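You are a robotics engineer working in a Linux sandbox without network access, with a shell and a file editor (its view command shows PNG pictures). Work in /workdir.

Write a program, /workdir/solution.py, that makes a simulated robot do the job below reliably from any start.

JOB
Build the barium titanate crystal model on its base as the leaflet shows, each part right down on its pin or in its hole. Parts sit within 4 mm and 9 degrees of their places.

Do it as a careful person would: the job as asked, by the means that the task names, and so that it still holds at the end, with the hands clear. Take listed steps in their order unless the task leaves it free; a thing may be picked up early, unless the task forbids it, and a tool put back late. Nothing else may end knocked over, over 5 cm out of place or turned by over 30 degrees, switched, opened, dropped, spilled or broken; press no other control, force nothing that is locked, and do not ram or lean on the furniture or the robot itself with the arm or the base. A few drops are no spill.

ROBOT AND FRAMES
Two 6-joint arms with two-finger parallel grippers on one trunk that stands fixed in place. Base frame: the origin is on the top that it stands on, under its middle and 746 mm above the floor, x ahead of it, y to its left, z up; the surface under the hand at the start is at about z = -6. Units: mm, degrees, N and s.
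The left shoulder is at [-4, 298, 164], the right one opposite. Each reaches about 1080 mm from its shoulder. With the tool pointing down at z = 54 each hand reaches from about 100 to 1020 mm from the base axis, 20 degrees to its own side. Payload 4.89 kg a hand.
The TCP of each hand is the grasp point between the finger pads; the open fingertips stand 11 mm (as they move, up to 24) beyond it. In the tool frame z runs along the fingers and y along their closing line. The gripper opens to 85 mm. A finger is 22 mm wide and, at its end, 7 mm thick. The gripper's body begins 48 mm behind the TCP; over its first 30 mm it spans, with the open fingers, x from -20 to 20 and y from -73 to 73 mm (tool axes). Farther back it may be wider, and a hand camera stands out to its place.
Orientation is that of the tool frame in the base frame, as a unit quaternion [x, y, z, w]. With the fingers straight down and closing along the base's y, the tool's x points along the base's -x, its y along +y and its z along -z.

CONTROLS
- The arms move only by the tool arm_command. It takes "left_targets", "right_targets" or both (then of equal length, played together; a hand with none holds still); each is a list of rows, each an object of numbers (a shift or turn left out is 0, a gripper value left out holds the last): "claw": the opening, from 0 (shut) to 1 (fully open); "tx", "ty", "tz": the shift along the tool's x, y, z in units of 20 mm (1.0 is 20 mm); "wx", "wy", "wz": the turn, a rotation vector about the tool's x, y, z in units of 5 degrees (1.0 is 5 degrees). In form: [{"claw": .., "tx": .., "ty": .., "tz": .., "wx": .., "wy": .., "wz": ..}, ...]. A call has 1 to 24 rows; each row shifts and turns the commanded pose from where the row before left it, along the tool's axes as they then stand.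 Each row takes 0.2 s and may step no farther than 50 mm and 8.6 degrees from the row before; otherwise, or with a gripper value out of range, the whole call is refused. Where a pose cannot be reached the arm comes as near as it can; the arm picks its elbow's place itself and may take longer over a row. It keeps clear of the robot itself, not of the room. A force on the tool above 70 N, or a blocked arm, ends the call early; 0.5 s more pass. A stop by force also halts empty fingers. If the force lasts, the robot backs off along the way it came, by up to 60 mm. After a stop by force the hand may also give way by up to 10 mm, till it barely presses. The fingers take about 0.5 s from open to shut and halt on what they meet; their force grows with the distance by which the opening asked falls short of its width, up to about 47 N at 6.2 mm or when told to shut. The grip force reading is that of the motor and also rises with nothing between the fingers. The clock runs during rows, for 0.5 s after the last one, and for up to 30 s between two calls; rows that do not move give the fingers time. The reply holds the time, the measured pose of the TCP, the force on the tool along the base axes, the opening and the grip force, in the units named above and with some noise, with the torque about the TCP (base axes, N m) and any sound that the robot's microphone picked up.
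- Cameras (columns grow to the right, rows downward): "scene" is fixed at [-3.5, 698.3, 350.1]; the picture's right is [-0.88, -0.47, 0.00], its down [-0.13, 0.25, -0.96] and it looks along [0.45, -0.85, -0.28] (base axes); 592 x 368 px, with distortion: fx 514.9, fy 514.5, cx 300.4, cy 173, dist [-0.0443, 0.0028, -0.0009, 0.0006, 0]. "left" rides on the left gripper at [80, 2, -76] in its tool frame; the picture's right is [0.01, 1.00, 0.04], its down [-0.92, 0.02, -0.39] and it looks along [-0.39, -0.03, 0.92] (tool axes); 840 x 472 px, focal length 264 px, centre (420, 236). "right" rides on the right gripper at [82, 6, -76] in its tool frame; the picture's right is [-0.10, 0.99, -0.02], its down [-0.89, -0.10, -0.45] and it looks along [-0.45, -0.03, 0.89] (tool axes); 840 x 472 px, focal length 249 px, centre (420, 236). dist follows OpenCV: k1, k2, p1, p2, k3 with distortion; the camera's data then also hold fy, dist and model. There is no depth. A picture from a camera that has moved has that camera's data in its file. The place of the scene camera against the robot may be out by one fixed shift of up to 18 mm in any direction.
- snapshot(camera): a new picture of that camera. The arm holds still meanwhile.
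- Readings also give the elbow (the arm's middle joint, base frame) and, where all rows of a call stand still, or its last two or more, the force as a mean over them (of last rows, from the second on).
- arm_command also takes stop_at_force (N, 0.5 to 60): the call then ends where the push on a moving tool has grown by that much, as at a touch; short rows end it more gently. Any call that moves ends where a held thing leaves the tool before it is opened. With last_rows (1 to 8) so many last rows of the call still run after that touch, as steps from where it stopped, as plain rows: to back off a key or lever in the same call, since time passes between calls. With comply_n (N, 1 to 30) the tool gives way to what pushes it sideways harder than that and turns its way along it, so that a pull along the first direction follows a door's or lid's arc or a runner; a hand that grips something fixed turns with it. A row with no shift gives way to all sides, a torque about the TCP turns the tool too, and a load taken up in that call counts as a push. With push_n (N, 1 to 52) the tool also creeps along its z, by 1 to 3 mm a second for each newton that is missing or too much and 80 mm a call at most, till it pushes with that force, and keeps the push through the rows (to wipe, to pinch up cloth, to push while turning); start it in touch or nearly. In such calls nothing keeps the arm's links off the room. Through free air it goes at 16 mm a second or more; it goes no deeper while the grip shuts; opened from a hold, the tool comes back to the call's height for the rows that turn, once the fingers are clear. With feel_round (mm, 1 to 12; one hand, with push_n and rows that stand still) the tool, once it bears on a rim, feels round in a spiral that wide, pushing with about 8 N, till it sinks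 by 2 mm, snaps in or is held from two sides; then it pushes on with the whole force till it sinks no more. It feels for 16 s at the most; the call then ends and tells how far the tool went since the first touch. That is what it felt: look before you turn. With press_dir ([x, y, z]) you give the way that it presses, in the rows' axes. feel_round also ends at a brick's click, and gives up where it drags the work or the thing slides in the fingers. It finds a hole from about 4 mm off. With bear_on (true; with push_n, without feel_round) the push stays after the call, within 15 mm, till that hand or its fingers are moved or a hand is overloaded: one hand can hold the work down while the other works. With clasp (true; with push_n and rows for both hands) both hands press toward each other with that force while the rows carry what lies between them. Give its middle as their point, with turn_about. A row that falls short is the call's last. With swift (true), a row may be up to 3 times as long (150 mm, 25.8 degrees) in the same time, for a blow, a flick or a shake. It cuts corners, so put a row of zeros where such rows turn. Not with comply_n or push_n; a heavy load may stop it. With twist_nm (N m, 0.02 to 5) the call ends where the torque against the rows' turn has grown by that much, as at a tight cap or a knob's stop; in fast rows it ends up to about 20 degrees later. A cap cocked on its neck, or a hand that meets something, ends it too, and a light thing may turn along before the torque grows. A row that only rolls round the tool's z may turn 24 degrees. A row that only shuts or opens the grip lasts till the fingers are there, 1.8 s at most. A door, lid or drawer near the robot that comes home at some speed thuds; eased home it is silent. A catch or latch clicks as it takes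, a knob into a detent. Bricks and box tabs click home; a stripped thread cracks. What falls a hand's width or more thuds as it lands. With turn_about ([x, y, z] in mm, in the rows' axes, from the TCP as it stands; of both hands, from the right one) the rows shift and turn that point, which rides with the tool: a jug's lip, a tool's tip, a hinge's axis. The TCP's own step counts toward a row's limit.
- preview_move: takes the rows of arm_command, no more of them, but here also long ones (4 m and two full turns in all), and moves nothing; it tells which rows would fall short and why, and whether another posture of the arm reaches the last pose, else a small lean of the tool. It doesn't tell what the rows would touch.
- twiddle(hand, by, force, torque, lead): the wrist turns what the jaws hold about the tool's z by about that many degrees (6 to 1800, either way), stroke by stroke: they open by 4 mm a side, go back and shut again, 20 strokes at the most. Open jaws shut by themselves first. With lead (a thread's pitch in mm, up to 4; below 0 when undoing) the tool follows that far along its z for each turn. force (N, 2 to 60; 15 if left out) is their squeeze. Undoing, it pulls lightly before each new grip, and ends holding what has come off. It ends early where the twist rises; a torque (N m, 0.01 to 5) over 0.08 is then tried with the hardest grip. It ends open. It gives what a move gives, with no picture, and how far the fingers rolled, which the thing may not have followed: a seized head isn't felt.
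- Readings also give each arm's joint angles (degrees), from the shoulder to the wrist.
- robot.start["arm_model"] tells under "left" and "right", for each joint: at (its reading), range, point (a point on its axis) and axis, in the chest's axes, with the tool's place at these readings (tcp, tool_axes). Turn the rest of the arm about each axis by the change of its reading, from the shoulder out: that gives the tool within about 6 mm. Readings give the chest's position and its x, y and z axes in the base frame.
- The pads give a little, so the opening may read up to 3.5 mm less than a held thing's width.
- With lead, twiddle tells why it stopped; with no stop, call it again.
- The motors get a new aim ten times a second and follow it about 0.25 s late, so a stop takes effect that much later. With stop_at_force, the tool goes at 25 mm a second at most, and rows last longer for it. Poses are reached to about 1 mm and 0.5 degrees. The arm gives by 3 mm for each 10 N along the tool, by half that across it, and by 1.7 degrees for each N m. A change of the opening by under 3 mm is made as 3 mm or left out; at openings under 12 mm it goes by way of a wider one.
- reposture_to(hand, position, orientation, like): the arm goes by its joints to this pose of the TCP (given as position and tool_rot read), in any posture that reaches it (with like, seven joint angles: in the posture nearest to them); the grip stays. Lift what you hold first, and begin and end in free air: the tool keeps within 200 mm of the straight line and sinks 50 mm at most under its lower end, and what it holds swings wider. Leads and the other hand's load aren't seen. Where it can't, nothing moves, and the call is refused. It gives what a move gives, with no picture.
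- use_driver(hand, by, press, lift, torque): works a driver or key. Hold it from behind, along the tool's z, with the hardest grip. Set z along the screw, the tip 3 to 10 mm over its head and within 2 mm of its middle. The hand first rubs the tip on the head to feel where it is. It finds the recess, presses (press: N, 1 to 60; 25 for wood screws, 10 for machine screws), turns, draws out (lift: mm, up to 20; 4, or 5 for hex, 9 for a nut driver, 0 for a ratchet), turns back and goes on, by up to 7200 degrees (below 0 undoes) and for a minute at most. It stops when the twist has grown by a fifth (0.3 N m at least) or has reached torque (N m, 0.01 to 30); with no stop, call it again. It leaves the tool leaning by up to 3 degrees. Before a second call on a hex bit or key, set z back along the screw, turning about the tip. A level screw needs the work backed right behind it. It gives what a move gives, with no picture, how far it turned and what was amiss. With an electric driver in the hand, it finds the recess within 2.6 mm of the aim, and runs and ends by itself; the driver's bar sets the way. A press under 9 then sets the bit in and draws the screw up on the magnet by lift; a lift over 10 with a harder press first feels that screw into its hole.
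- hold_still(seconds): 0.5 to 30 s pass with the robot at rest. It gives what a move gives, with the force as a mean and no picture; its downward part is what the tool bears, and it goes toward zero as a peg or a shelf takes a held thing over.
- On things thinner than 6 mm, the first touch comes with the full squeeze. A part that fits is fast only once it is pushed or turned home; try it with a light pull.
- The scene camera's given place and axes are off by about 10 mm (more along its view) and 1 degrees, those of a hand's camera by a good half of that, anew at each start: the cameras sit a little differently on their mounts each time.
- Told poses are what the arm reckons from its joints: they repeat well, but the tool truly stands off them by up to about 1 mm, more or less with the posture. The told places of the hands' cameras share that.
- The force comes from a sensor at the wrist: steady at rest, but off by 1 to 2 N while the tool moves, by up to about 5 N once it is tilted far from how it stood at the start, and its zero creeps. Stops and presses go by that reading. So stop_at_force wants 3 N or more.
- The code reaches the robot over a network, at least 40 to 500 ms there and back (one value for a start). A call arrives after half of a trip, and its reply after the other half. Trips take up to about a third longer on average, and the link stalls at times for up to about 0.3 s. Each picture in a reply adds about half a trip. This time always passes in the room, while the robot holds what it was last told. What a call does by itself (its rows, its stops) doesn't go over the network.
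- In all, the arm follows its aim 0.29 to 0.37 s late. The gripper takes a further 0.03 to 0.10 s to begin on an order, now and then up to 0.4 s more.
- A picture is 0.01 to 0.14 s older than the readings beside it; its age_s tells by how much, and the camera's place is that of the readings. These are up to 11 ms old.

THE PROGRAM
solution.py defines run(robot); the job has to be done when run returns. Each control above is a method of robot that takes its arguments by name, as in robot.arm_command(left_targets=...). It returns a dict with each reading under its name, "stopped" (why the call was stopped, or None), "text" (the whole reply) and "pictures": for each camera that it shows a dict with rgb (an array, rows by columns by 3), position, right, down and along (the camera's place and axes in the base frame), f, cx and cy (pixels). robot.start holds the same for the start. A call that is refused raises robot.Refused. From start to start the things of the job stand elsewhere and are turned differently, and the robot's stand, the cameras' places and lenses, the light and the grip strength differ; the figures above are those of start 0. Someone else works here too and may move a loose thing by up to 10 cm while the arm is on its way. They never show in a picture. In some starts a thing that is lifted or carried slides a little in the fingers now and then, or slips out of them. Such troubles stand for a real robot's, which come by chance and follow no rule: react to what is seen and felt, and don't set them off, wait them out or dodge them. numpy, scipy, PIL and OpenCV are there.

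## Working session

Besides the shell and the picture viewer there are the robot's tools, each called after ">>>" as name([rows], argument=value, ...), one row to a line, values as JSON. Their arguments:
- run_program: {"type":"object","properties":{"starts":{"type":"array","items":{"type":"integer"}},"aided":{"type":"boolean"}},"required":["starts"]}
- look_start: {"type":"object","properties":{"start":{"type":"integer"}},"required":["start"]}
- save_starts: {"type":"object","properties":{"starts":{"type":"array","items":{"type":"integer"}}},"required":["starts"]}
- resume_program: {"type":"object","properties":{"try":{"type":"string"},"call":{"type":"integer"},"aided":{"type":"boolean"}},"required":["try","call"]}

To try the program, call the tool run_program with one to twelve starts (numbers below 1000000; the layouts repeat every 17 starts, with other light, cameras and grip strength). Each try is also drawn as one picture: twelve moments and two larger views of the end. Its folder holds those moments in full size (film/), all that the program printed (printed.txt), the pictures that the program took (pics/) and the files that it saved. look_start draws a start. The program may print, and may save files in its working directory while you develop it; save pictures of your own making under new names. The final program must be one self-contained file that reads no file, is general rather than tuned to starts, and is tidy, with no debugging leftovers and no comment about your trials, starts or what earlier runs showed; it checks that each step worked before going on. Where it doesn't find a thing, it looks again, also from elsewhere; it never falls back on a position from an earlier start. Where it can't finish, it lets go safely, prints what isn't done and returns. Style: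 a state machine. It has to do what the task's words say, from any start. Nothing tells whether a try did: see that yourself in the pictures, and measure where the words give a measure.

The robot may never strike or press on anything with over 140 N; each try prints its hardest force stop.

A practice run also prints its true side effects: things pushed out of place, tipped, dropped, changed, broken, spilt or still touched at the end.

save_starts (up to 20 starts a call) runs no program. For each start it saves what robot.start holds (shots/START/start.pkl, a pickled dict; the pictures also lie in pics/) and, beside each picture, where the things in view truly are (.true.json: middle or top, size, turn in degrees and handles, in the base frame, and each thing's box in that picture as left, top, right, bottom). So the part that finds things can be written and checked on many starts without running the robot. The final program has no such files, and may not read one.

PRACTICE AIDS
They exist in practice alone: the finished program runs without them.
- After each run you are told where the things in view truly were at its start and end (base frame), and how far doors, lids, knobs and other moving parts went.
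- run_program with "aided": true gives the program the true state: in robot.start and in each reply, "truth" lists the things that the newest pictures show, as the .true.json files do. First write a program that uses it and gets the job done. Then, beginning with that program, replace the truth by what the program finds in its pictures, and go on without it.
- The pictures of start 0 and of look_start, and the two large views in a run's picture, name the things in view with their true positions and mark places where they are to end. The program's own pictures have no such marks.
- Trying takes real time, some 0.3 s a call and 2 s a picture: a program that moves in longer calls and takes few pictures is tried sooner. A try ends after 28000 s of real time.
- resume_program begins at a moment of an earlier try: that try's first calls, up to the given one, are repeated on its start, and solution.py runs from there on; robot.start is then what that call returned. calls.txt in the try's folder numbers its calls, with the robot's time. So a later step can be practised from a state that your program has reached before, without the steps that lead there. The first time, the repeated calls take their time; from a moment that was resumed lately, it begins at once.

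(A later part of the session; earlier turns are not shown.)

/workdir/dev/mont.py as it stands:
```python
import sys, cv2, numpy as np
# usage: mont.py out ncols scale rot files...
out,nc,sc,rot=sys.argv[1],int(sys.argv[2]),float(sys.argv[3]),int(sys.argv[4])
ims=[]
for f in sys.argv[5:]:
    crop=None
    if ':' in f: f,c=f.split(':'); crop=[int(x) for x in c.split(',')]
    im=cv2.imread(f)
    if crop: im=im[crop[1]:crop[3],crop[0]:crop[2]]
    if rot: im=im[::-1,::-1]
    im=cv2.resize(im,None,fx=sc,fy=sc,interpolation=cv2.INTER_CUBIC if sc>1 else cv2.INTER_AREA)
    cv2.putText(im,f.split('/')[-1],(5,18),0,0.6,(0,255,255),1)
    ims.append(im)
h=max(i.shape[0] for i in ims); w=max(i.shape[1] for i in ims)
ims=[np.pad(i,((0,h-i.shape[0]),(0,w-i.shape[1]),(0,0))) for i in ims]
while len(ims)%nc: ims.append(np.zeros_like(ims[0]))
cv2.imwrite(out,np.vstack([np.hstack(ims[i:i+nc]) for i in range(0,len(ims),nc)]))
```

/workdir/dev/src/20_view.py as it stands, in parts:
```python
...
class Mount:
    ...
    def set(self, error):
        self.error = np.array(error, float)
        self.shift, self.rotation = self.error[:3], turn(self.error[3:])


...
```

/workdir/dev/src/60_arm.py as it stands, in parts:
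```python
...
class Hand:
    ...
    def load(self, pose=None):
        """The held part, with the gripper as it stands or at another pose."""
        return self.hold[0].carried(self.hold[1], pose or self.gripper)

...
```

>>> run_program(starts=[0,2,3,7,12,14])

```text
start 0: the program ran to its end; ended at 412 s after 189 calls; force stops 0; side effects: none; picture: runs/008_start0/film.png
truly, at the start (base frame, mm): crystal model base middle [344.0, -85.0, 12.0], turned -90.0 degrees; green ball middle [235.0, 273.0, 20.0], turned -36.0 degrees; green ball middle [289.0, 253.0, 20.0], turned -168.0 degrees; corner rod middle [245.0, -411.0, 59.0], turned -99.0 degrees; green ball middle [217.0, 212.0, 20.0], turned 51.0 degrees; green ball middle [318.0, 184.0, 20.0], turned 60.0 degrees; corner rod middle [299.0, -413.0, 59.0], turned -134.0 degrees; green ball middle [306.0, 138.0, 20.0], turned -27.0 degrees; corner rod middle [350.0, -392.0, 59.0], turned 59.0 degrees; green ball middle [307.0, 69.0, 20.0], turned -97.0 degrees; corner rod middle [426.0, -401.0, 60.0], turned -94.0 degrees; stalked red ball middle [242.0, -466.0, 47.0], turned 173.0 degrees; stalked red ball middle [291.0, -452.0, 47.0], turned -66.0 degrees; stalked red ball middle [337.0, -452.0, 47.0], turned -102.0 degrees; stalked red ball middle [412.0, -475.0, 47.0], turned 101.0 degrees; drilled red ball middle [375.0, 281.0, 17.0], turned 122.0 degrees
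truly, at the end (base frame, mm): crystal model base middle [344.0, -85.0, 12.0], turned -90.0 degrees; green ball middle [235.0, 273.0, 20.0], turned -36.0 degrees; green ball middle [286.0, -142.0, 31.0], turned 178.0 degrees; corner rod middle [245.0, -411.0, 59.0], turned -99.0 degrees; green ball middle [217.0, 212.0, 20.0], turned 51.0 degrees; green ball middle [318.0, 184.0, 20.0], turned 60.0 degrees; corner rod middle [299.0, -413.0, 59.0], turned -134.0 degrees; green ball middle [403.0, -144.0, 31.0], turned -59.0 degrees; green ball middle [306.0, 138.0, 20.0], turned -27.0 degrees; corner rod middle [350.0, -392.0, 59.0], turned 59.0 degrees; green ball middle [404.0, -27.0, 31.0], turned 37.0 degrees; green ball middle [286.0, -26.0, 31.0], turned -97.0 degrees; corner rod middle [426.0, -401.0, 60.0], turned -94.0 degrees; stalked red ball middle [242.0, -466.0, 47.0], turned 173.0 degrees; stalked red ball middle [344.0, -143.0, 60.0], turned -141.0 degrees; stalked red ball middle [345.0, -26.0, 60.0], turned -117.0 degrees
approach: the right arm was stopped on its way
approach: the right arm was stopped on its way
approach: the right arm was stopped on its way
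approach: the right arm was stopped on its way
approach: the right arm was stopped on its way
Not fitted: stalked red ball, blue centre ball, drilled red ball, corner rod, corner rod, corner rod, corner rod, square frame, green ball, green ball, green ball, green ball

start 2: the program ran to its end; ended at 186 s after 95 calls; force stops 0; side effects: none; picture: runs/008_start2/film.png
truly, at the start (base frame, mm): crystal model base middle [353.0, -24.0, 13.0], turned -88.0 degrees; green ball middle [192.0, 312.0, 21.0], turned -163.0 degrees; green ball middle [249.0, 338.0, 21.0], turned -22.0 degrees; corner rod middle [275.0, -347.0, 60.0], turned -87.0 degrees; green ball middle [190.0, 263.0, 21.0], turned 45.0 degrees; green ball middle [246.0, 256.0, 21.0], turned 2.0 degrees; corner rod middle [331.0, -344.0, 60.0], turned -87.0 degrees; green ball middle [215.0, 183.0, 21.0], turned 133.0 degrees; green ball middle [267.0, 206.0, 21.0], turned -93.0 degrees; corner rod middle [388.0, -341.0, 60.0], turned 163.0 degrees; green ball middle [222.0, 113.0, 21.0], turned -154.0 degrees; green ball middle [284.0, 157.0, 21.0], turned 52.0 degrees; corner rod middle [433.0, -353.0, 58.0], turned 31.0 degrees; stalked red ball middle [278.0, -408.0, 49.0], turned -87.0 degrees; stalked red ball middle [334.0, -406.0, 49.0], turned -87.0 degrees; stalked red ball middle [373.0, -422.0, 47.0], turned 81.0 degrees
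truly, at the end (base frame, mm): crystal model base middle [353.0, -24.0, 13.0], turned -88.0 degrees; green ball middle [192.0, 312.0, 21.0], turned -163.0 degrees; green ball middle [249.0, 338.0, 21.0], turned -22.0 degrees; corner rod middle [275.0, -347.0, 60.0], turned -87.0 degrees; green ball middle [190.0, 263.0, 21.0], turned 45.0 degrees; green ball middle [246.0, 256.0, 21.0], turned 2.0 degrees; corner rod middle [331.0, -344.0, 60.0], turned -87.0 degrees; green ball middle [215.0, 183.0, 21.0], turned 133.0 degrees; green ball middle [267.0, 206.0, 21.0], turned -93.0 degrees; corner rod middle [388.0, -341.0, 60.0], turned 163.0 degrees; green ball middle [222.0, 113.0, 21.0], turned -154.0 degrees; green ball middle [284.0, 157.0, 21.0], turned 52.0 degrees; corner rod middle [433.0, -353.0, 58.0], turned 31.0 degrees; stalked red ball middle [278.0, -408.0, 49.0], turned -87.0 degrees; stalked red ball middle [334.0, -406.0, 49.0], turned -87.0 degrees; stalked red ball middle [373.0, -422.0, 47.0], turned 81.0 degrees
approach: no drilled red ball is within reach
approach: no drilled red ball is within reach
approach: no drilled red ball is within reach
approach: no drilled red ball is within reach
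approach: no drilled red ball is within reach
Not fitted: drilled red ball, green ball, green ball, green ball, green ball, stalked red ball, stalked red ball, stalked red ball, stalked red ball, blue centre ball, drilled red ball, corner rod, corner rod, corner rod, corner rod, square frame, green ball, green ball, green ball, green ball

start 3: the program ran to its end; ended at 768 s after 414 calls; force stops 0; side effects: none; picture: runs/008_start3/film.png
truly, at the start (base frame, mm): crystal model base middle [372.0, 19.0, 11.0], turned -97.0 degrees; green ball middle [282.0, 410.0, 19.0], turned 150.0 degrees; green ball middle [332.0, 392.0, 19.0], turned -32.0 degrees; corner rod middle [256.0, -283.0, 56.0], turned 37.0 degrees; green ball middle [255.0, 355.0, 19.0], turned -84.0 degrees; green ball middle [342.0, 337.0, 19.0], turned -145.0 degrees; corner rod middle [278.0, -301.0, 56.0], turned -83.0 degrees; green ball middle [276.0, 259.0, 19.0], turned -78.0 degrees; green ball middle [324.0, 289.0, 19.0], turned 170.0 degrees; corner rod middle [344.0, -328.0, 56.0], turned 19.0 degrees; green ball middle [261.0, 213.0, 19.0], turned 176.0 degrees; green ball middle [331.0, 186.0, 19.0], turned -127.0 degrees; corner rod middle [409.0, -284.0, 56.0], turned -134.0 degrees; stalked red ball middle [247.0, -363.0, 48.0], turned -91.0 degrees; stalked red ball middle [283.0, -366.0, 46.0], turned -45.0 degrees; stalked red ball middle [360.0, -364.0, 48.0], turned -91.0 degrees
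truly, at the end (base frame, mm): crystal model base middle [370.0, 18.0, 11.0], turned -97.0 degrees; green ball middle [308.0, -30.0, 143.0], turned 149.0 degrees; green ball middle [307.0, -31.0, 30.0], turned -42.0 degrees; corner rod middle [308.0, -30.0, 84.0], turned 38.0 degrees; green ball middle [321.0, 81.0, 143.0], turned -79.0 degrees; green ball middle [321.0, 81.0, 30.0], turned -71.0 degrees; corner rod middle [321.0, 81.0, 84.0], turned -52.0 degrees; green ball middle [433.0, 67.0, 143.0], turned 12.0 degrees; green ball middle [420.0, -44.0, 143.0], turned -160.0 degrees; corner rod middle [420.0, -45.0, 84.0], turned 19.0 degrees; green ball middle [433.0, 67.0, 30.0], turned 146.0 degrees; green ball middle [420.0, -45.0, 30.0], turned -71.0 degrees; corner rod middle [433.0, 67.0, 84.0], turned -134.0 degrees; stalked red ball middle [363.0, -38.0, 58.0], turned 74.0 degrees; stalked red ball middle [314.0, 25.0, 58.0], turned -75.0 degrees; stalked red ball middle [377.0, 74.0, 58.0], turned -61.0 degrees
The model is built.

start 7: the program ran to its end; ended at 98 s after 53 calls; force stops 0; side effects: none; picture: runs/008_start7/film.png
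truly, at the start (base frame, mm): crystal model base middle [345.0, 10.0, 10.0], turned -87.0 degrees; green ball middle [400.0, -366.0, 18.0], turned 104.0 degrees; green ball middle [353.0, -343.0, 18.0], turned -136.0 degrees; corner rod middle [408.0, 347.0, 57.0], turned -58.0 degrees; green ball middle [432.0, -266.0, 18.0], turned 173.0 degrees; green ball middle [340.0, -292.0, 18.0], turned 95.0 degrees; corner rod middle [378.0, 337.0, 57.0], turned 64.0 degrees; green ball middle [405.0, -218.0, 18.0], turned 95.0 degrees; green ball middle [335.0, -224.0, 18.0], turned -172.0 degrees; corner rod middle [295.0, 349.0, 57.0], turned -126.0 degrees; green ball middle [380.0, -138.0, 18.0], turned -104.0 degrees; green ball middle [322.0, -174.0, 18.0], turned -80.0 degrees; corner rod middle [236.0, 377.0, 57.0], turned -3.0 degrees; stalked red ball middle [430.0, 417.0, 47.0], turned 89.0 degrees; stalked red ball middle [371.0, 419.0, 47.0], turned 89.0 degrees; stalked red ball middle [294.0, 405.0, 45.0], turned 178.0 degrees
truly, at the end (base frame, mm): crystal model base middle [345.0, 10.0, 10.0], turned -87.0 degrees; green ball middle [400.0, -366.0, 18.0], turned 104.0 degrees; green ball middle [353.0, -343.0, 18.0], turned -136.0 degrees; corner rod middle [408.0, 347.0, 57.0], turned -58.0 degrees; green ball middle [432.0, -266.0, 18.0], turned 173.0 degrees; green ball middle [340.0, -292.0, 18.0], turned 95.0 degrees; corner rod middle [378.0, 337.0, 57.0], turned 64.0 degrees; green ball middle [405.0, -218.0, 18.0], turned 95.0 degrees; green ball middle [335.0, -224.0, 18.0], turned -172.0 degrees; corner rod middle [295.0, 349.0, 57.0], turned -126.0 degrees; green ball middle [380.0, -138.0, 18.0], turned -104.0 degrees; green ball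 middle [322.0, -174.0, 18.0], turned -80.0 degrees; corner rod middle [236.0, 377.0, 57.0], turned -3.0 degrees; stalked red ball middle [430.0, 417.0, 47.0], turned 89.0 degrees; stalked red ball middle [371.0, 419.0, 47.0], turned 89.0 degrees; stalked red ball middle [294.0, 405.0, 45.0], turned 178.0 degrees
survey: the right arm was stopped on its way
survey: the right arm was stopped on its way
approach: the right arm was stopped on its way
approach: the right arm was stopped on its way
approach: the right arm was stopped on its way
Not fitted: drilled red ball, green ball, green ball, green ball, green ball, stalked red ball, stalked red ball, stalked red ball, stalked red ball, blue centre ball, drilled red ball, corner rod, corner rod, corner rod, corner rod, square frame, green ball, green ball, green ball, green ball

start 12: the program ran to its end; ended at 334 s after 204 calls; force stops 0; side effects: cell side is still touched; picture: runs/008_start12/film.png
truly, at the start (base frame, mm): crystal model base middle [336.0, -98.0, 10.0], turned -94.0 degrees; green ball middle [249.0, 291.0, 18.0], turned -15.0 degrees; green ball middle [319.0, 284.0, 18.0], turned 178.0 degrees; corner rod middle [293.0, -372.0, 56.0], turned 31.0 degrees; green ball middle [243.0, 212.0, 18.0], turned 170.0 degrees; green ball middle [309.0, 215.0, 18.0], turned -45.0 degrees; corner rod middle [350.0, -397.0, 58.0], turned -93.0 degrees; green ball middle [296.0, 131.0, 18.0], turned 30.0 degrees; green ball middle [358.0, 133.0, 18.0], turned 43.0 degrees; corner rod middle [407.0, -400.0, 58.0], turned -93.0 degrees; green ball middle [290.0, 74.0, 18.0], turned -165.0 degrees; green ball middle [340.0, 85.0, 18.0], turned 86.0 degrees; corner rod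 middle [465.0, -403.0, 58.0], turned -93.0 degrees; stalked red ball middle [272.0, -464.0, 45.0], turned 87.0 degrees; stalked red ball middle [341.0, -474.0, 45.0], turned 11.0 degrees; stalked red ball middle [404.0, -462.0, 46.0], turned -93.0 degrees
truly, at the end (base frame, mm): crystal model base middle [336.0, -98.0, 10.0], turned -94.0 degrees; green ball middle [251.0, 305.0, 18.0], turned -17.0 degrees; green ball middle [283.0, -36.0, 28.0], turned 178.0 degrees; corner rod middle [293.0, -372.0, 56.0], turned 31.0 degrees; green ball middle [398.0, -45.0, 28.0], turned 171.0 degrees; green ball middle [389.0, -159.0, 28.0], turned -36.0 degrees; corner rod middle [350.0, -397.0, 58.0], turned -93.0 degrees; green ball middle [294.0, 142.0, 18.0], turned 28.0 degrees; green ball middle [355.0, 143.0, 18.0], turned 42.0 degrees; corner rod middle [407.0, -400.0, 58.0], turned -93.0 degrees; green ball middle [275.0, -151.0, 28.0], turned 163.0 degrees; green ball middle [337.0, 95.0, 18.0], turned 84.0 degrees; corner rod middle [465.0, -403.0, 58.0], turned -93.0 degrees; stalked red ball middle [394.0, -102.0, 57.0], turned 87.0 degrees; stalked red ball middle [340.0, -340.0, 326.0], turned 11.0 degrees; stalked red ball middle [404.0, -462.0, 46.0], turned -93.0 degrees
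approach: the green ball is no longer where it was
approach: the green ball is no longer where it was
align: the stalked red ball can't be made out in the fingers
align: the stalked red ball can't be made out in the fingers
align: the stalked red ball can't be made out in the fingers
align: the stalked red ball can't be made out in the fingers
align: the stalked red ball can't be made out in the fingers
Not fitted: stalked red ball, stalked red ball, stalked red ball, blue centre ball, drilled red ball, corner rod, corner rod, corner rod, corner rod, square frame, green ball, green ball, green ball, green ball

start 14: the program ran to its end; ended at 569 s after 276 calls; force stops 0; side effects: none; picture: runs/008_start14/film.png
truly, at the start (base frame, mm): crystal model base middle [387.0, 14.0, 13.0], turned -100.0 degrees; green ball middle [300.0, -152.0, 21.0], turned 66.0 degrees; green ball middle [375.0, -149.0, 21.0], turned 126.0 degrees; corner rod middle [265.0, 242.0, 61.0], turned -1.0 degrees; green ball middle [279.0, -220.0, 21.0], turned 51.0 degrees; green ball middle [331.0, -231.0, 21.0], turned 166.0 degrees; corner rod middle [312.0, 252.0, 63.0], turned -88.0 degrees; green ball middle [259.0, -288.0, 21.0], turned -8.0 degrees; green ball middle [331.0, -287.0, 21.0], turned -31.0 degrees; corner rod middle [387.0, 245.0, 61.0], turned 120.0 degrees; green ball middle [210.0, -351.0, 21.0], turned 173.0 degrees; green ball middle [308.0, -377.0, 21.0], turned 96.0 degrees; corner rod middle [421.0, 244.0, 61.0], turned -86.0 degrees; stalked red ball middle [257.0, 168.0, 50.0], turned -12.0 degrees; stalked red ball middle [315.0, 187.0, 52.0], turned -88.0 degrees; stalked red ball middle [375.0, 188.0, 52.0], turned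 -88.0 degrees
truly, at the end (base frame, mm): crystal model base middle [387.0, 13.0, 13.0], turned -101.0 degrees; green ball middle [458.0, 62.0, 32.0], turned 66.0 degrees; green ball middle [436.0, -58.0, 32.0], turned 130.0 degrees; corner rod middle [265.0, 243.0, 61.0], turned -1.0 degrees; green ball middle [339.0, 84.0, 32.0], turned 53.0 degrees; green ball middle [340.0, -179.0, 22.0], turned 167.0 degrees; corner rod middle [312.0, 253.0, 63.0], turned -88.0 degrees; green ball middle [260.0, -279.0, 21.0], turned 2.0 degrees; green ball middle [335.0, -272.0, 21.0], turned -31.0 degrees; corner rod middle [387.0, 245.0, 61.0], turned 120.0 degrees; green ball middle [213.0, -340.0, 21.0], turned 174.0 degrees; green ball middle [317.0, -36.0, 32.0], turned 97.0 degrees; corner rod middle [420.0, 245.0, 61.0], turned -86.0 degrees; stalked red ball middle [447.0, 2.0, 63.0], turned -12.0 degrees; stalked red ball middle [398.0, 72.0, 63.0], turned -88.0 degrees; stalked red ball middle [376.0, -47.0, 63.0], turned -103.0 degrees
approach: the green ball is no longer where it was
approach: no stalked red ball is within reach
approach: no blue centre ball is within reach
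approach: no blue centre ball is within reach
approach: no blue centre ball is within reach
approach: no blue centre ball is within reach
survey: the right arm was stopped on its way
Not fitted: blue centre ball, drilled red ball, corner rod, corner rod, corner rod, corner rod, square frame, green ball, green ball, green ball, green ball
```

View /workdir/runs/008_start3/film.png

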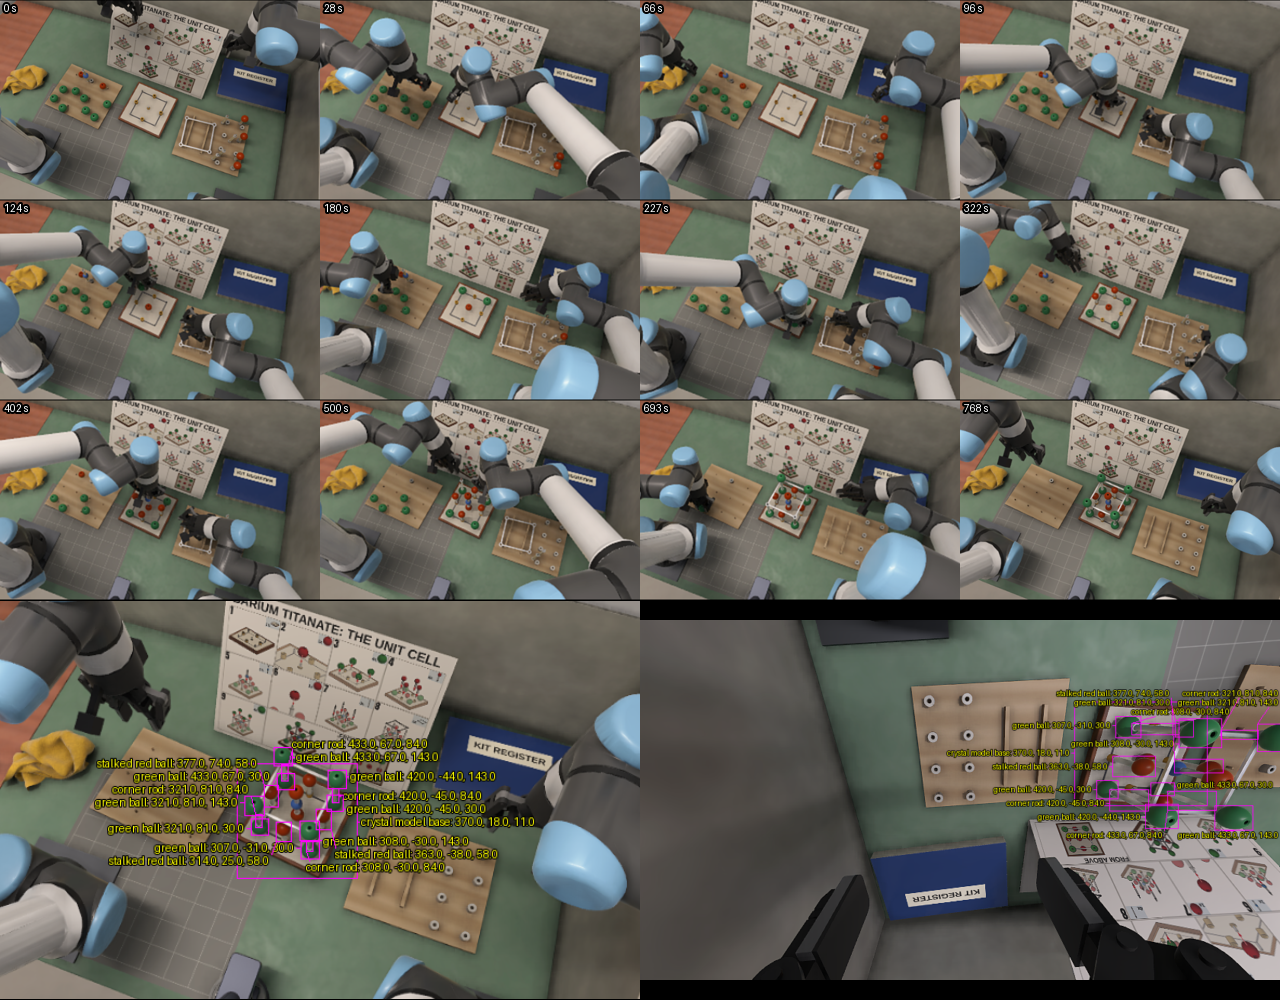

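```bash
cd /workdir && for s in 0 7 14; do echo "--- $s"; grep -B2 "!! the right" runs/008_start$s/out.txt | cut -c1-420 | head -12; done; echo --- 2; sed -n '/== SURVEY/,$p' runs/008_start2/out.txt | cut -c1-150 | head -60
```

```text
--- 0
[182] == APPROACH 8 #51 cpu 39
[183] right 13 t 399.20 [ 241.32 -466.77  168.87] err [17.88 55.37 -3.97] [  0.     0.32 -15.44] F [-0.1 -0.6  0.1] w 44.80 None 
[183] !! the right arm was stopped on its way
--
[183] == APPROACH 8 #53 cpu 39
[184] right 4 t 400.60 [ 241.32 -466.77  168.87] err [17.58 55.47 -4.07] [  0.08   0.41 -15.53] F [ 0.4 -0.4  0.3] w 44.80 None 
[184] !! the right arm was stopped on its way
--
[184] == APPROACH 8 #55 cpu 39
[185] right 4 t 402.10 [ 241.32 -466.77  168.87] err [17.58 55.47 -4.07] [  0.08   0.41 -15.53] F [ 0.2 -0.5 -0.2] w 44.80 None 
[185] !! the right arm was stopped on its way
--
--- 7
[25] right 7 t 42.10 [ 427.79 -229.23  181.57] err [-0.19 -0.17  0.43] [0.08 0.09 0.24] F [-0.7  0.7 -0.7] w 85.00 None 
[27] right 7 t 44.40 [ 234.96 -229.23  181.57] err [ 9.64 -1.47 -0.97] [-0.17 -0.32  0.09] F [-0.4  0.6 -0.2] w 85.00 stopped in row 7 (right hand): the arm was blocked (forearm on something outside); the commanded pose is now the measured one {'the right forearm leant on something, up to 40 N': '', 'stops so far': 1}
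[27] !! the right arm was stopped on its way
--
[30] right 6 t 48.30 [ 216.47 -242.77  175.93] err [-0.07  0.17 -0.73] [ 0.07 -0.08  0.16] F [ 0.   0.  -0.3] w 85.00 None {'stops so far': 1}
[32] right 13 t 52.20 [ 392.19 -406.96  169.55] err [-33.89  43.06   0.95] [ -1.15  -0.48 -16.34] F [-0.2 -0.4 -0.5] w 85.00 stopped in row 12 (right hand): the arm was blocked (forearm on something outside); the commanded pose is now the measured one {'the right forearm leant on something, up to 63 N': '', 'hardest press of base, trunk or arm so far': '53 N', 'stops so far': 2}
[32] !! the right arm was stopped on its way
--
[48] == APPROACH 0 #7 cpu 18
[49] right 17 t 91.10 [ 253.98 -181.91  166.66] err [ 6.82  0.01 -2.46] [-0.66  0.18  3.04] F [-0.1  0.  -0.1] w 45.10 stopped in row 17 (right hand): the arm was blocked (forearm on something outside); the commanded pose is now the measured one {'the right forearm leant on something, up to 62 N': '', 'hardest press of base, trunk or arm so far': '53 N', 'stops so far': 3}
[49] !! the right arm was stopped on its way
--
--- 14
[272] right 8 t 560.70 [ 424.6  -119.95  166.1 ] err [-0.2   0.15 -0.5 ] [-0.05  0.19  0.08] F [ 1.4 -0.3  1.2] w 84.90 None {'hardest press of base, trunk or arm so far': '68 N'}
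[274] right 8 t 564.00 [ 256.95 -172.66  178.34] err [ 3.75  0.96 -0.74] [ 0.21  0.09 -1.1 ] F [2.1 0.  0.4] w 84.90 stopped in row 8 (right hand): the arm was blocked (forearm on something outside); the commanded pose is now the measured one {'the right forearm leant on something, up to 20 N': '', 'hardest press of base, trunk or arm so far': '68 N', 'stops so far': 1}
[274] !! the right arm was stopped on its way
--- 2
[24] == SURVEY 0 #1 cpu 4
[25] right 7 t 43.90 [ 455.13 -271.3   184.8 ] err [-0.03 -0.1  -1.  ] [0.24 0.09 0.24] F [-0.1  0.3 -0.5] w 85.00 None {'head pan, tilt': [-3.0, 63.1
[27] right 7 t 46.40 [ 262.3 -271.3  184.8] err [ 0.1 -0.5 -0.3] [0.16 0.01 0.24] F [0.6 0.4 0. ] w 85.00 None {'head pan, tilt': [-3.0, 63.1]}
[29] right 8 t 49.10 [ 310.09 -461.65  166.49] err [ 0.21 -0.45 -0.29] [ 0.   -0.02 -0.02] F [-0.7  0.1  0.2] w 85.00 None {'head pan, tilt': [-3.0, 6
[31] right 13 t 52.90 [ 506.5  -362.62  172.78] err [ 0.2  -0.08 -0.68] [0.07 0.08 0.03] F [ 0.  -0.1  0.4] w 85.00 None {'head pan, tilt': [-3.0, 63.
[32] shaft stalked red ball [ 465.56 -399.92   76.15] 0.65 167
[32] shaft stalked red ball [ 277.78 -409.37   78.1 ] 0.24 190
[32] shaft stalked red ball [ 335.41 -406.02   77.77] 0.56 113
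[32] shaft stalked red ball [ 373.41 -422.71   76.5 ] 0.52 136
[32] frame 0.68 821
[32] rod [ 274.73 -348.05    6.86] 0.62 345
[32] rod [ 388.72 -341.73    7.53] 0.61 464
[32] rod [ 331.97 -344.72    8.67] 0.61 432
[32] rod [ 433.91 -353.41    5.51] 0.62 462
[32] tray [ 358.59 -301.04    4.72] 0.64 223
[32] [('Tray', np.float64(-15.42522562246128)), ('RodTray', np.float64(-177.18038592582988))] 
   stalked red ball [ 464.82 -399.38    4.82] 0.7 
   stalked red ball [ 336.38 -404.47    5.84] 1.7 
   stalked red ball [ 373.63 -421.85    5.18] 0.7 
   square frame [ 354.29 -239.82   16.5 ] 0.3 
   corner rod [ 274.73 -348.05    6.86] 0.6 
   corner rod [ 388.72 -341.73    7.53] 0.2 
   corner rod [ 331.97 -344.72    8.67] 0.3 
   corner rod [ 433.91 -353.41    5.51] 0.1
[32] == SURVEY 0 #2 cpu 9
[33] left 4 t 60.10 [526.54 245.35 179.16] err [ 0.16 -0.45  0.74] [0.11 0.2  0.11] F [-0.1 -0.4  0.8] w 85.00 None {'head pan, tilt': [-3.0, 63.1]}
[35] left 8 t 62.90 [526.54 475.16 179.16] err [0.26 0.34 0.34] [-0.    0.2   0.11] F [ 0.3 -0.7  0.1] w 85.00 None {'head pan, tilt': [-3.0, 63.1]}
[37] left 13 t 66.80 [550.31 309.76 178.18] err [-0.51 -0.06  0.12] [ 0.26 -0.16 -0.32] F [-0.1  0.1  0.8] w 85.00 None {'head pan, tilt': [-3.0, 63.1
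[38] tray [500.17 456.57   4.72] 0.00 161
[38] [('Tray', np.float64(-15.42522562246128)), ('RodTray', np.float64(-177.18038592582988))]
[38] == APPROACH 0 #3 cpu 10
[38] !! no drilled red ball is within reach
[38] == RECOVER 0 #4 cpu 10
[38] == SURVEY 0 #5 cpu 10
[39] right 8 t 70.00 [ 437.91 -152.95  166.49] err [0.69 0.55 0.31] [-0.06  0.07 -0.04] F [ 0.  -0.1  0.5] w 85.00 None {'head pan, tilt': [-3.0, 63.1
[41] right 8 t 72.70 [ 270.27 -205.65  178.72] err [ 0.73  0.15 -0.22] [-0.06 -0.15  0.03] F [ 0.6 -0.1 -0.1] w 85.00 None {'head pan, tilt': [-3.0, 6
[43] right 8 t 75.50 [ 405.88 -390.11  184.8 ] err [ 0.02 -0.29 -0.4 ] [0.01 0.25 0.08] F [-0.6  0.3 -0.6] w 85.00 None {'head pan, tilt': [-3.0, 63.1
[45] right 8 t 78.20 [ 503.35 -259.86  178.72] err [ 0.15  0.06 -0.12] [-0.08  0.15  0.16] F [-0.4  0.  -0.6] w 85.00 None {'head pan, tilt': [-3.0, 6
[46] shaft stalked red ball [ 334.94 -405.77   78.59] 0.68 113
[46] shaft stalked red ball [ 374.06 -422.54   76.42] 0.74 103
[46] shaft stalked red ball [ 465.45 -399.28   76.56] 0.64 176
[46] shaft stalked red ball [ 277.71 -409.02   78.4 ] 0.50 138
[46] frame 0.66 857
[46] rod [ 388.75 -341.57    7.66] 0.61 471
[46] rod [ 331.78 -344.38    7.7 ] 0.65 448
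[46] rod [ 433.81 -353.65    5.61] 0.67 445
[46] rod [ 275.1  -347.44    6.37] 0.61 368
[46] tray [ 358.78 -300.67    4.72] 0.53 232
[46] [('Tray', np.float64(-15.42522562246128)), ('RodTray', np.float64(-177.01291803224538))] 
   stalked red ball [ 334.94 -405.29    7.04] 0.4 
   stalked red ball [ 374.14 -422.63    5.1 ] 0.1 
   stalked red ball [ 464.67 -399.56    5.22] 0.6 
   stalked red ball [ 277.8  -405.26    6.93] 3.2 
   square frame [ 354.24 -239.71   16.92] 0.6 
   corner rod [ 388.75 -341.57    7.66] 0.1 
   corner rod [ 331.78 -344.38    7.7 ] 0.1 
   corner rod [ 433.81 -353.65    5.61] 0.1 
   corner rod [ 275.1  -347.44    6.37] 0.3
[46] == SURVEY 0 #6 cpu 15
[47] left 24 t 89.00 [529.74 304.78 196.51] err [ 0.26 -0.18 -0.21] [-0.17 -0.04 -0.24] F [-0.2 -1.  -0.1] w 85.00 None {'head pan, tilt': [-3.0, 63.1
```

View /workdir/runs/008_start7/film.png

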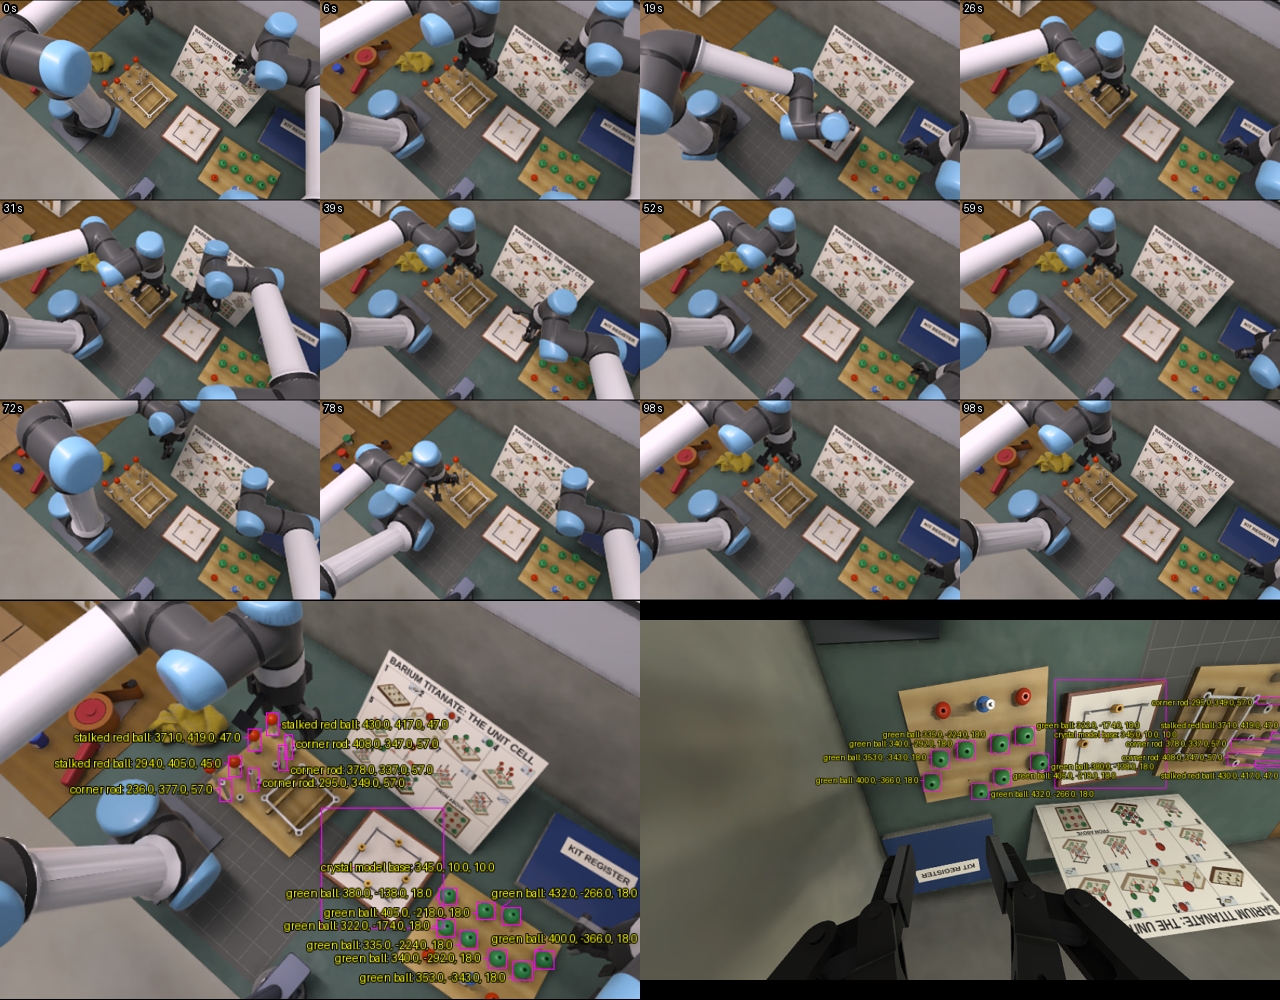

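```bash
cd /workdir && python - <<'E'
import pickle,numpy as np,glob
np.set_printoptions(precision=2,suppress=True)
for s in (7,14):
    c,st=pickle.load(open(f'/workdir/runs/008_start{s}/rec.pkl','rb'))
    for i,(n,k,r) in enumerate(c):
        if 'leant' in r.get('text',''): print(s,i+1,r['right_position'],r['right_joint angles'],r['right_elbow'],[l for l in r['text'].split('\n') if 'leant' in l])
for s in list(range(19))+[34,1700]:
    r=pickle.load(open(f'shots/{s}/start.pkl','rb')); p=r['pictures']
    print(s,list(p),[ (np.array(v['position']),np.array(v['along'])) for k,v in p.items() if k not in('left','right')],[k for k in r if not k.startswith(('left','right','chest'))])
E
```

```text
7 27 [244.6, -230.7, 180.6] [19.5, -34.2, 0.0, 137.7, 102.3, 94.1, 109.5] [-167.8, -493.0, 515.2] ['the right forearm leant on something, up to 40 N']
7 28 [344.4, -203.4, 193.6] [22.8, -13.7, 0.0, 124.3, 105.9, 100.7, 113.2] [-35.1, -453.1, 577.0] ['the right forearm leant on something, up to 17 N']
7 32 [358.3, -363.9, 170.5] [-15.4, -25.2, 0.0, 134.5, 105.5, 90.1, 0.9] [-112.0, -365.0, 549.0] ['the right forearm leant on something, up to 63 N']
7 49 [260.8, -181.9, 164.2] [24.9, -25.3, 0.0, 136.4, 110.8, 90.6, 51.8] [-108.0, -489.9, 548.0] ['the right forearm leant on something, up to 62 N']
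7 50 [259.5, -182.3, 163.4] [24.8, -25.4, 0.0, 136.5, 110.5, 90.5, 52.9] [-108.0, -489.9, 548.0] ['the right forearm leant on something, up to 77 N']
7 51 [258.9, -182.7, 163.0] [24.9, -25.3, 0.0, 136.5, 110.4, 90.6, 53.5] [-108.0, -489.9, 548.0] ['the right forearm leant on something, up to 64 N']
7 52 [259.1, -183.0, 162.7] [24.8, -25.3, 0.0, 136.6, 110.4, 90.6, 53.4] [-108.0, -489.9, 548.0] ['the right forearm leant on something, up to 24 N']
7 53 [339.7, -340.5, 329.4] [-11.9, -33.0, 0.0, 115.5, 82.5, 89.6, -11.7] [-165.0, -364.9, 520.1] ['the right forearm leant on something, up to 14 N']
14 193 [257.1, -182.2, 176.3] [24.5, -27.2, 0.0, 135.6, 108.4, 89.9, -20.4] [-120.0, -494.1, 542.0] ['the right forearm leant on something, up to 62 N']
14 195 [392.0, -366.2, 184.7] [-17.3, -24.6, 0.0, 133.5, 110.6, 86.2, -62.3] [-107.1, -361.0, 551.0] ['the right forearm leant on something, up to 59 N']
14 226 [256.5, -182.1, 176.9] [24.6, -27.0, 0.0, 135.3, 108.0, 89.9, -20.1] [-117.9, -493.9, 543.0] ['the right forearm leant on something, up to 67 N']
14 228 [392.4, -366.0, 185.4] [-17.3, -24.8, 0.0, 133.6, 110.8, 86.1, -62.4] [-108.0, -360.0, 549.9] ['the right forearm leant on something, up to 68 N']
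14 274 [260.7, -171.7, 177.6] [26.1, -25.2, 0.0, 134.4, 109.3, 89.8, -17.8] [-104.9, -493.1, 548.9] ['the right forearm leant on something, up to 20 N']
0 ['scene', 'right', 'left'] [(array([ -3.5, 698.3, 350.1]), array([ 0.45, -0.85, -0.28]))] ['stopped', 'text', 't', 'pictures', 'arm_model']
1 ['scene', 'right', 'left'] [(array([  -2.2,  144.5, 1003.6]), array([ 0.33, -0.27, -0.9 ]))] ['stopped', 'text', 't', 'pictures', 'arm_model']
2 ['scene', 'right', 'left'] [(array([-82.2,  -4.1, 814.5]), array([ 0.45, -0.02, -0.89]))] ['stopped', 'text', 't', 'head pan, tilt', 'pictures', 'arm_model']
3 ['scene', 'right', 'left'] [(array([  28.8, -129.2,  994.2]), array([ 0.38,  0.13, -0.92]))] ['stopped', 'text', 't', 'pictures', 'arm_model']
4 ['scene', 'right', 'left'] [(array([  39.7, -263.5, 1035.8]), array([ 0.24,  0.13, -0.96]))] ['stopped', 'text', 't', 'pictures', 'arm_model']
5 ['scene', 'right', 'left'] [(array([ -61.5,   77.5, 1017.2]), array([ 0.36, -0.06, -0.93]))] ['stopped', 'text', 't', 'pictures', 'arm_model']
6 ['scene', 'right', 'left'] [(array([  60.3,  162.4, 1045. ]), array([ 0.36, -0.26, -0.9 ]))] ['stopped', 'text', 't', 'pictures', 'arm_model']
7 ['scene', 'right', 'left'] [(array([  21.7,  -91.8, 1061.6]), array([ 0.31,  0.26, -0.91]))] ['stopped', 'text', 't', 'pictures', 'arm_model']
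8 ['scene', 'right', 'left'] [(array([-188.8,   -5.7, 1299.8]), array([ 0.33, -0.1 , -0.94]))] ['stopped', 'text', 't', 'pictures', 'arm_model']
9 ['scene', 'right', 'left'] [(array([ 42.9, 673.4, 540.6]), array([ 0.29, -0.83, -0.47]))] ['stopped', 'text', 't', 'pictures', 'arm_model']
10 ['scene', 'right', 'left'] [(array([  52. ,  144.4, 1005.2]), array([ 0.34, -0.27, -0.9 ]))] ['stopped', 'text', 't', 'pictures', 'arm_model']
11 ['scene', 'right', 'left'] [(array([  -2.4,  -27.7, 1044. ]), array([ 0.31, -0.01, -0.95]))] ['stopped', 'text', 't', 'pictures', 'arm_model']
12 ['scene', 'right', 'left'] [(array([  -3.6, -121.6,  995.6]), array([ 0.34,  0.01, -0.94]))] ['stopped', 'text', 't', 'pictures', 'arm_model']
13 ['scene', 'right', 'left'] [(array([ -12.3, -202.5, 1337.1]), array([ 0.3 ,  0.15, -0.94]))] ['stopped', 'text', 't', 'pictures', 'arm_model']
14 ['scene', 'right', 'left'] [(array([ -19.1,  146.1, 1005.8]), array([ 0.42, -0.16, -0.89]))] ['stopped', 'text', 't', 'pictures', 'arm_model']
15 ['scene', 'right', 'left'] [(array([  25.2,   32.4, 1025.8]), array([ 0.3 , -0.07, -0.95]))] ['stopped', 'text', 't', 'pictures', 'arm_model']
16 ['scene', 'right', 'left'] [(array([  24.9, 1090.9,  451.4]), array([ 0.28, -0.93, -0.26]))] ['stopped', 'text', 't', 'pictures', 'arm_model']
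17 ['scene', 'right', 'left'] [(array([  16.8, -143. , 1030.4]), array([ 0.25,  0.02, -0.97]))] ['stopped', 'text', 't', 'pictures', 'arm_model']
18 ['scene', 'right', 'left'] [(array([  45.1,   49.3, 1020.4]), array([ 0.33, -0.17, -0.93]))] ['stopped', 'text', 't', 'pictures', 'arm_model']
34 ['scene', 'right', 'left'] [(array([-132.2,  160.8, 1323.4]), array([ 0.29, -0.2 , -0.94]))] ['stopped', 'text', 't', 'pictures', 'arm_model']
1700 ['scene', 'right', 'left'] [(array([ 12. , 624.7, 622.5]), array([ 0.37, -0.69, -0.62]))] ['stopped', 'text', 't', 'pictures', 'arm_model']
```

```bash
cd /workdir && python - <<'E'
import pickle,numpy as np,glob
np.set_printoptions(precision=0,suppress=True)
for f in sorted(glob.glob('runs/00[78]*/rec.pkl')):
    c,st=pickle.load(open(f,'rb'))
    L=[(r['right_joint angles'][3],tuple(np.round(r['right_elbow']).astype(int).tolist()),'LEANT' if 'leant' in r['text'] else '') for n,k,r in c if 'right_targets' in k and r['right_elbow'][0]<-90]
    print(f[5:17],sorted(set(L),reverse=True)[:14:2])
for f in sorted(glob.glob('runs/006*/log.pkl')):
    L=pickle.load(open(f,'rb')); print(f[5:17],[ (l['j'][0],l['j'][1],l['j'][3]) for l in L if l['side']=='right' and l['j'][1]<-22])
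E
grep -l leant runs/*/printed.txt runs/*/calls.txt
```

```text
007_start0/r [(141.8, (-258, -380, 444), ''), (115.4, (-164, -367, 521), ''), (107.0, (-111, -416, 553), '')]
007_start3/r [(143.7, (-269, -352, 424), ''), (107.3, (-113, -416, 552), '')]
007_start5/r [(158.8, (-105, -323, 543), ''), (155.6, (-139, -305, 522), ''), (148.9, (-196, -386, 502), ''), (145.2, (-208, -385, 492), ''), (141.4, (-218, -385, 484), ''), (139.0, (-221, -464, 480), ''), (134.9, (-122, -429, 548), '')]
008_start0/r [(154.2, (-124, -238, 501), ''), (150.6, (-137, -226, 486), ''), (144.9, (-199, -196, 416), ''), (143.1, (-150, -212, 469), ''), (139.4, (-125, -278, 519), ''), (115.4, (-165, -368, 521), ''), (107.3, (-113, -416, 552), '')]
008_start12/ [(156.0, (-125, -189, 469), ''), (152.2, (-134, -178, 455), ''), (142.5, (-96, -287, 536), ''), (138.8, (-107, -276, 528), ''), (111.5, (-112, -372, 550), '')]
008_start14/ [(154.5, (-119, -348, 543), ''), (143.0, (-226, -237, 420), ''), (141.4, (-183, -313, 496), ''), (138.9, (-165, -313, 508), ''), (138.0, (-185, -481, 506), ''), (136.5, (-126, -325, 534), ''), (135.3, (-118, -494, 543), 'LEANT')]
008_start2/r [(142.3, (-199, -226, 439), ''), (137.9, (-142, -306, 520), ''), (136.1, (-137, -481, 536), ''), (115.4, (-164, -368, 521), '')]
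008_start3/r [(156.8, (-238, -265, 424), ''), (154.8, (-180, -315, 499), ''), (152.9, (-247, -263, 412), ''), (151.6, (-181, -396, 513), ''), (151.1, (-197, -308, 483), ''), (148.6, (-213, -418, 490), ''), (147.5, (-209, -305, 473), '')]
008_start7/r [(143.8, (-262, -367, 437), ''), (137.7, (-168, -493, 515), 'LEANT'), (136.4, (-108, -490, 548), 'LEANT'), (115.5, (-165, -365, 520), 'LEANT')]
006_start1/l [(1.1, -27.9, 113.3), (-17.0, -44.1, 130.9)]
006_start10/ [(1.1, -27.9, 113.2), (-1.6, -30.7, 126.4)]
006_start11/ [(1.2, -27.8, 113.1), (-11.1, -41.0, 130.8)]
006_start13/ [(1.2, -27.9, 113.3), (5.3, -25.3, 124.0)]
006_start15/ [(1.1, -27.8, 113.1), (-20.8, -51.8, 133.3)]
006_start16/ [(1.2, -27.6, 113.0), (-30.3, -47.7, 131.7)]
006_start3/l [(1.1, -27.7, 113.0), (8.1, -27.9, 125.4)]
006_start4/l [(1.3, -27.8, 113.1), (-24.5, -38.4, 128.8)]
006_start5/l [(1.1, -28.1, 113.4), (-4.4, -45.5, 131.0)]
006_start6/l [(1.3, -27.8, 113.2), (-20.4, -35.4, 128.8)]
006_start8/l [(1.4, -27.7, 113.0), (-33.1, -44.4, 131.0)]
006_start9/l [(1.2, -27.7, 113.1), (-34.9, -43.2, 130.5)]
```

>>> save_starts(starts=[24,41,58,75,31,48,65,82])

```text
shots/24: start.pkl, pics/000_scene.true.json, pics/000_right.true.json, pics/000_left.true.json
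shots/41: start.pkl, pics/000_scene.true.json, pics/000_right.true.json, pics/000_left.true.json
shots/58: start.pkl, pics/000_scene.true.json, pics/000_right.true.json, pics/000_left.true.json
shots/75: start.pkl, pics/000_scene.true.json, pics/000_right.true.json, pics/000_left.true.json
shots/31: start.pkl, pics/000_scene.true.json, pics/000_right.true.json, pics/000_left.true.json
shots/48: start.pkl, pics/000_scene.true.json, pics/000_right.true.json, pics/000_left.true.json
shots/65: start.pkl, pics/000_scene.true.json, pics/000_right.true.json, pics/000_left.true.json
shots/82: start.pkl, pics/000_scene.true.json, pics/000_right.true.json, pics/000_left.true.json
```

```bash
cd /workdir; python dev/mont.py tmp/a.png 3 0.8 0 $(for s in 24 41 58 75 31 48 65 82 14; do echo shots/$s/pics/000_scene.png; done); for s in 24 41 58 75 31 48 65 82; do python -c "
import json;print($s,json.load(open('shots/$s/pics/000_scene.json'))['position'])"; done
```

```text
24 [38.7, 760.0, 714.5]
41 [53.6, 893.7, 463.6]
58 [-81.1, 1.5, 815.3]
75 [75.7, 568.1, 912.3]
31 [-83.4, 12.5, 814.1]
48 [83.1, -0.4, 1037.1]
65 [93.5, 172.2, 1035.1]
82 [50.1, 785.4, 526.8]
```

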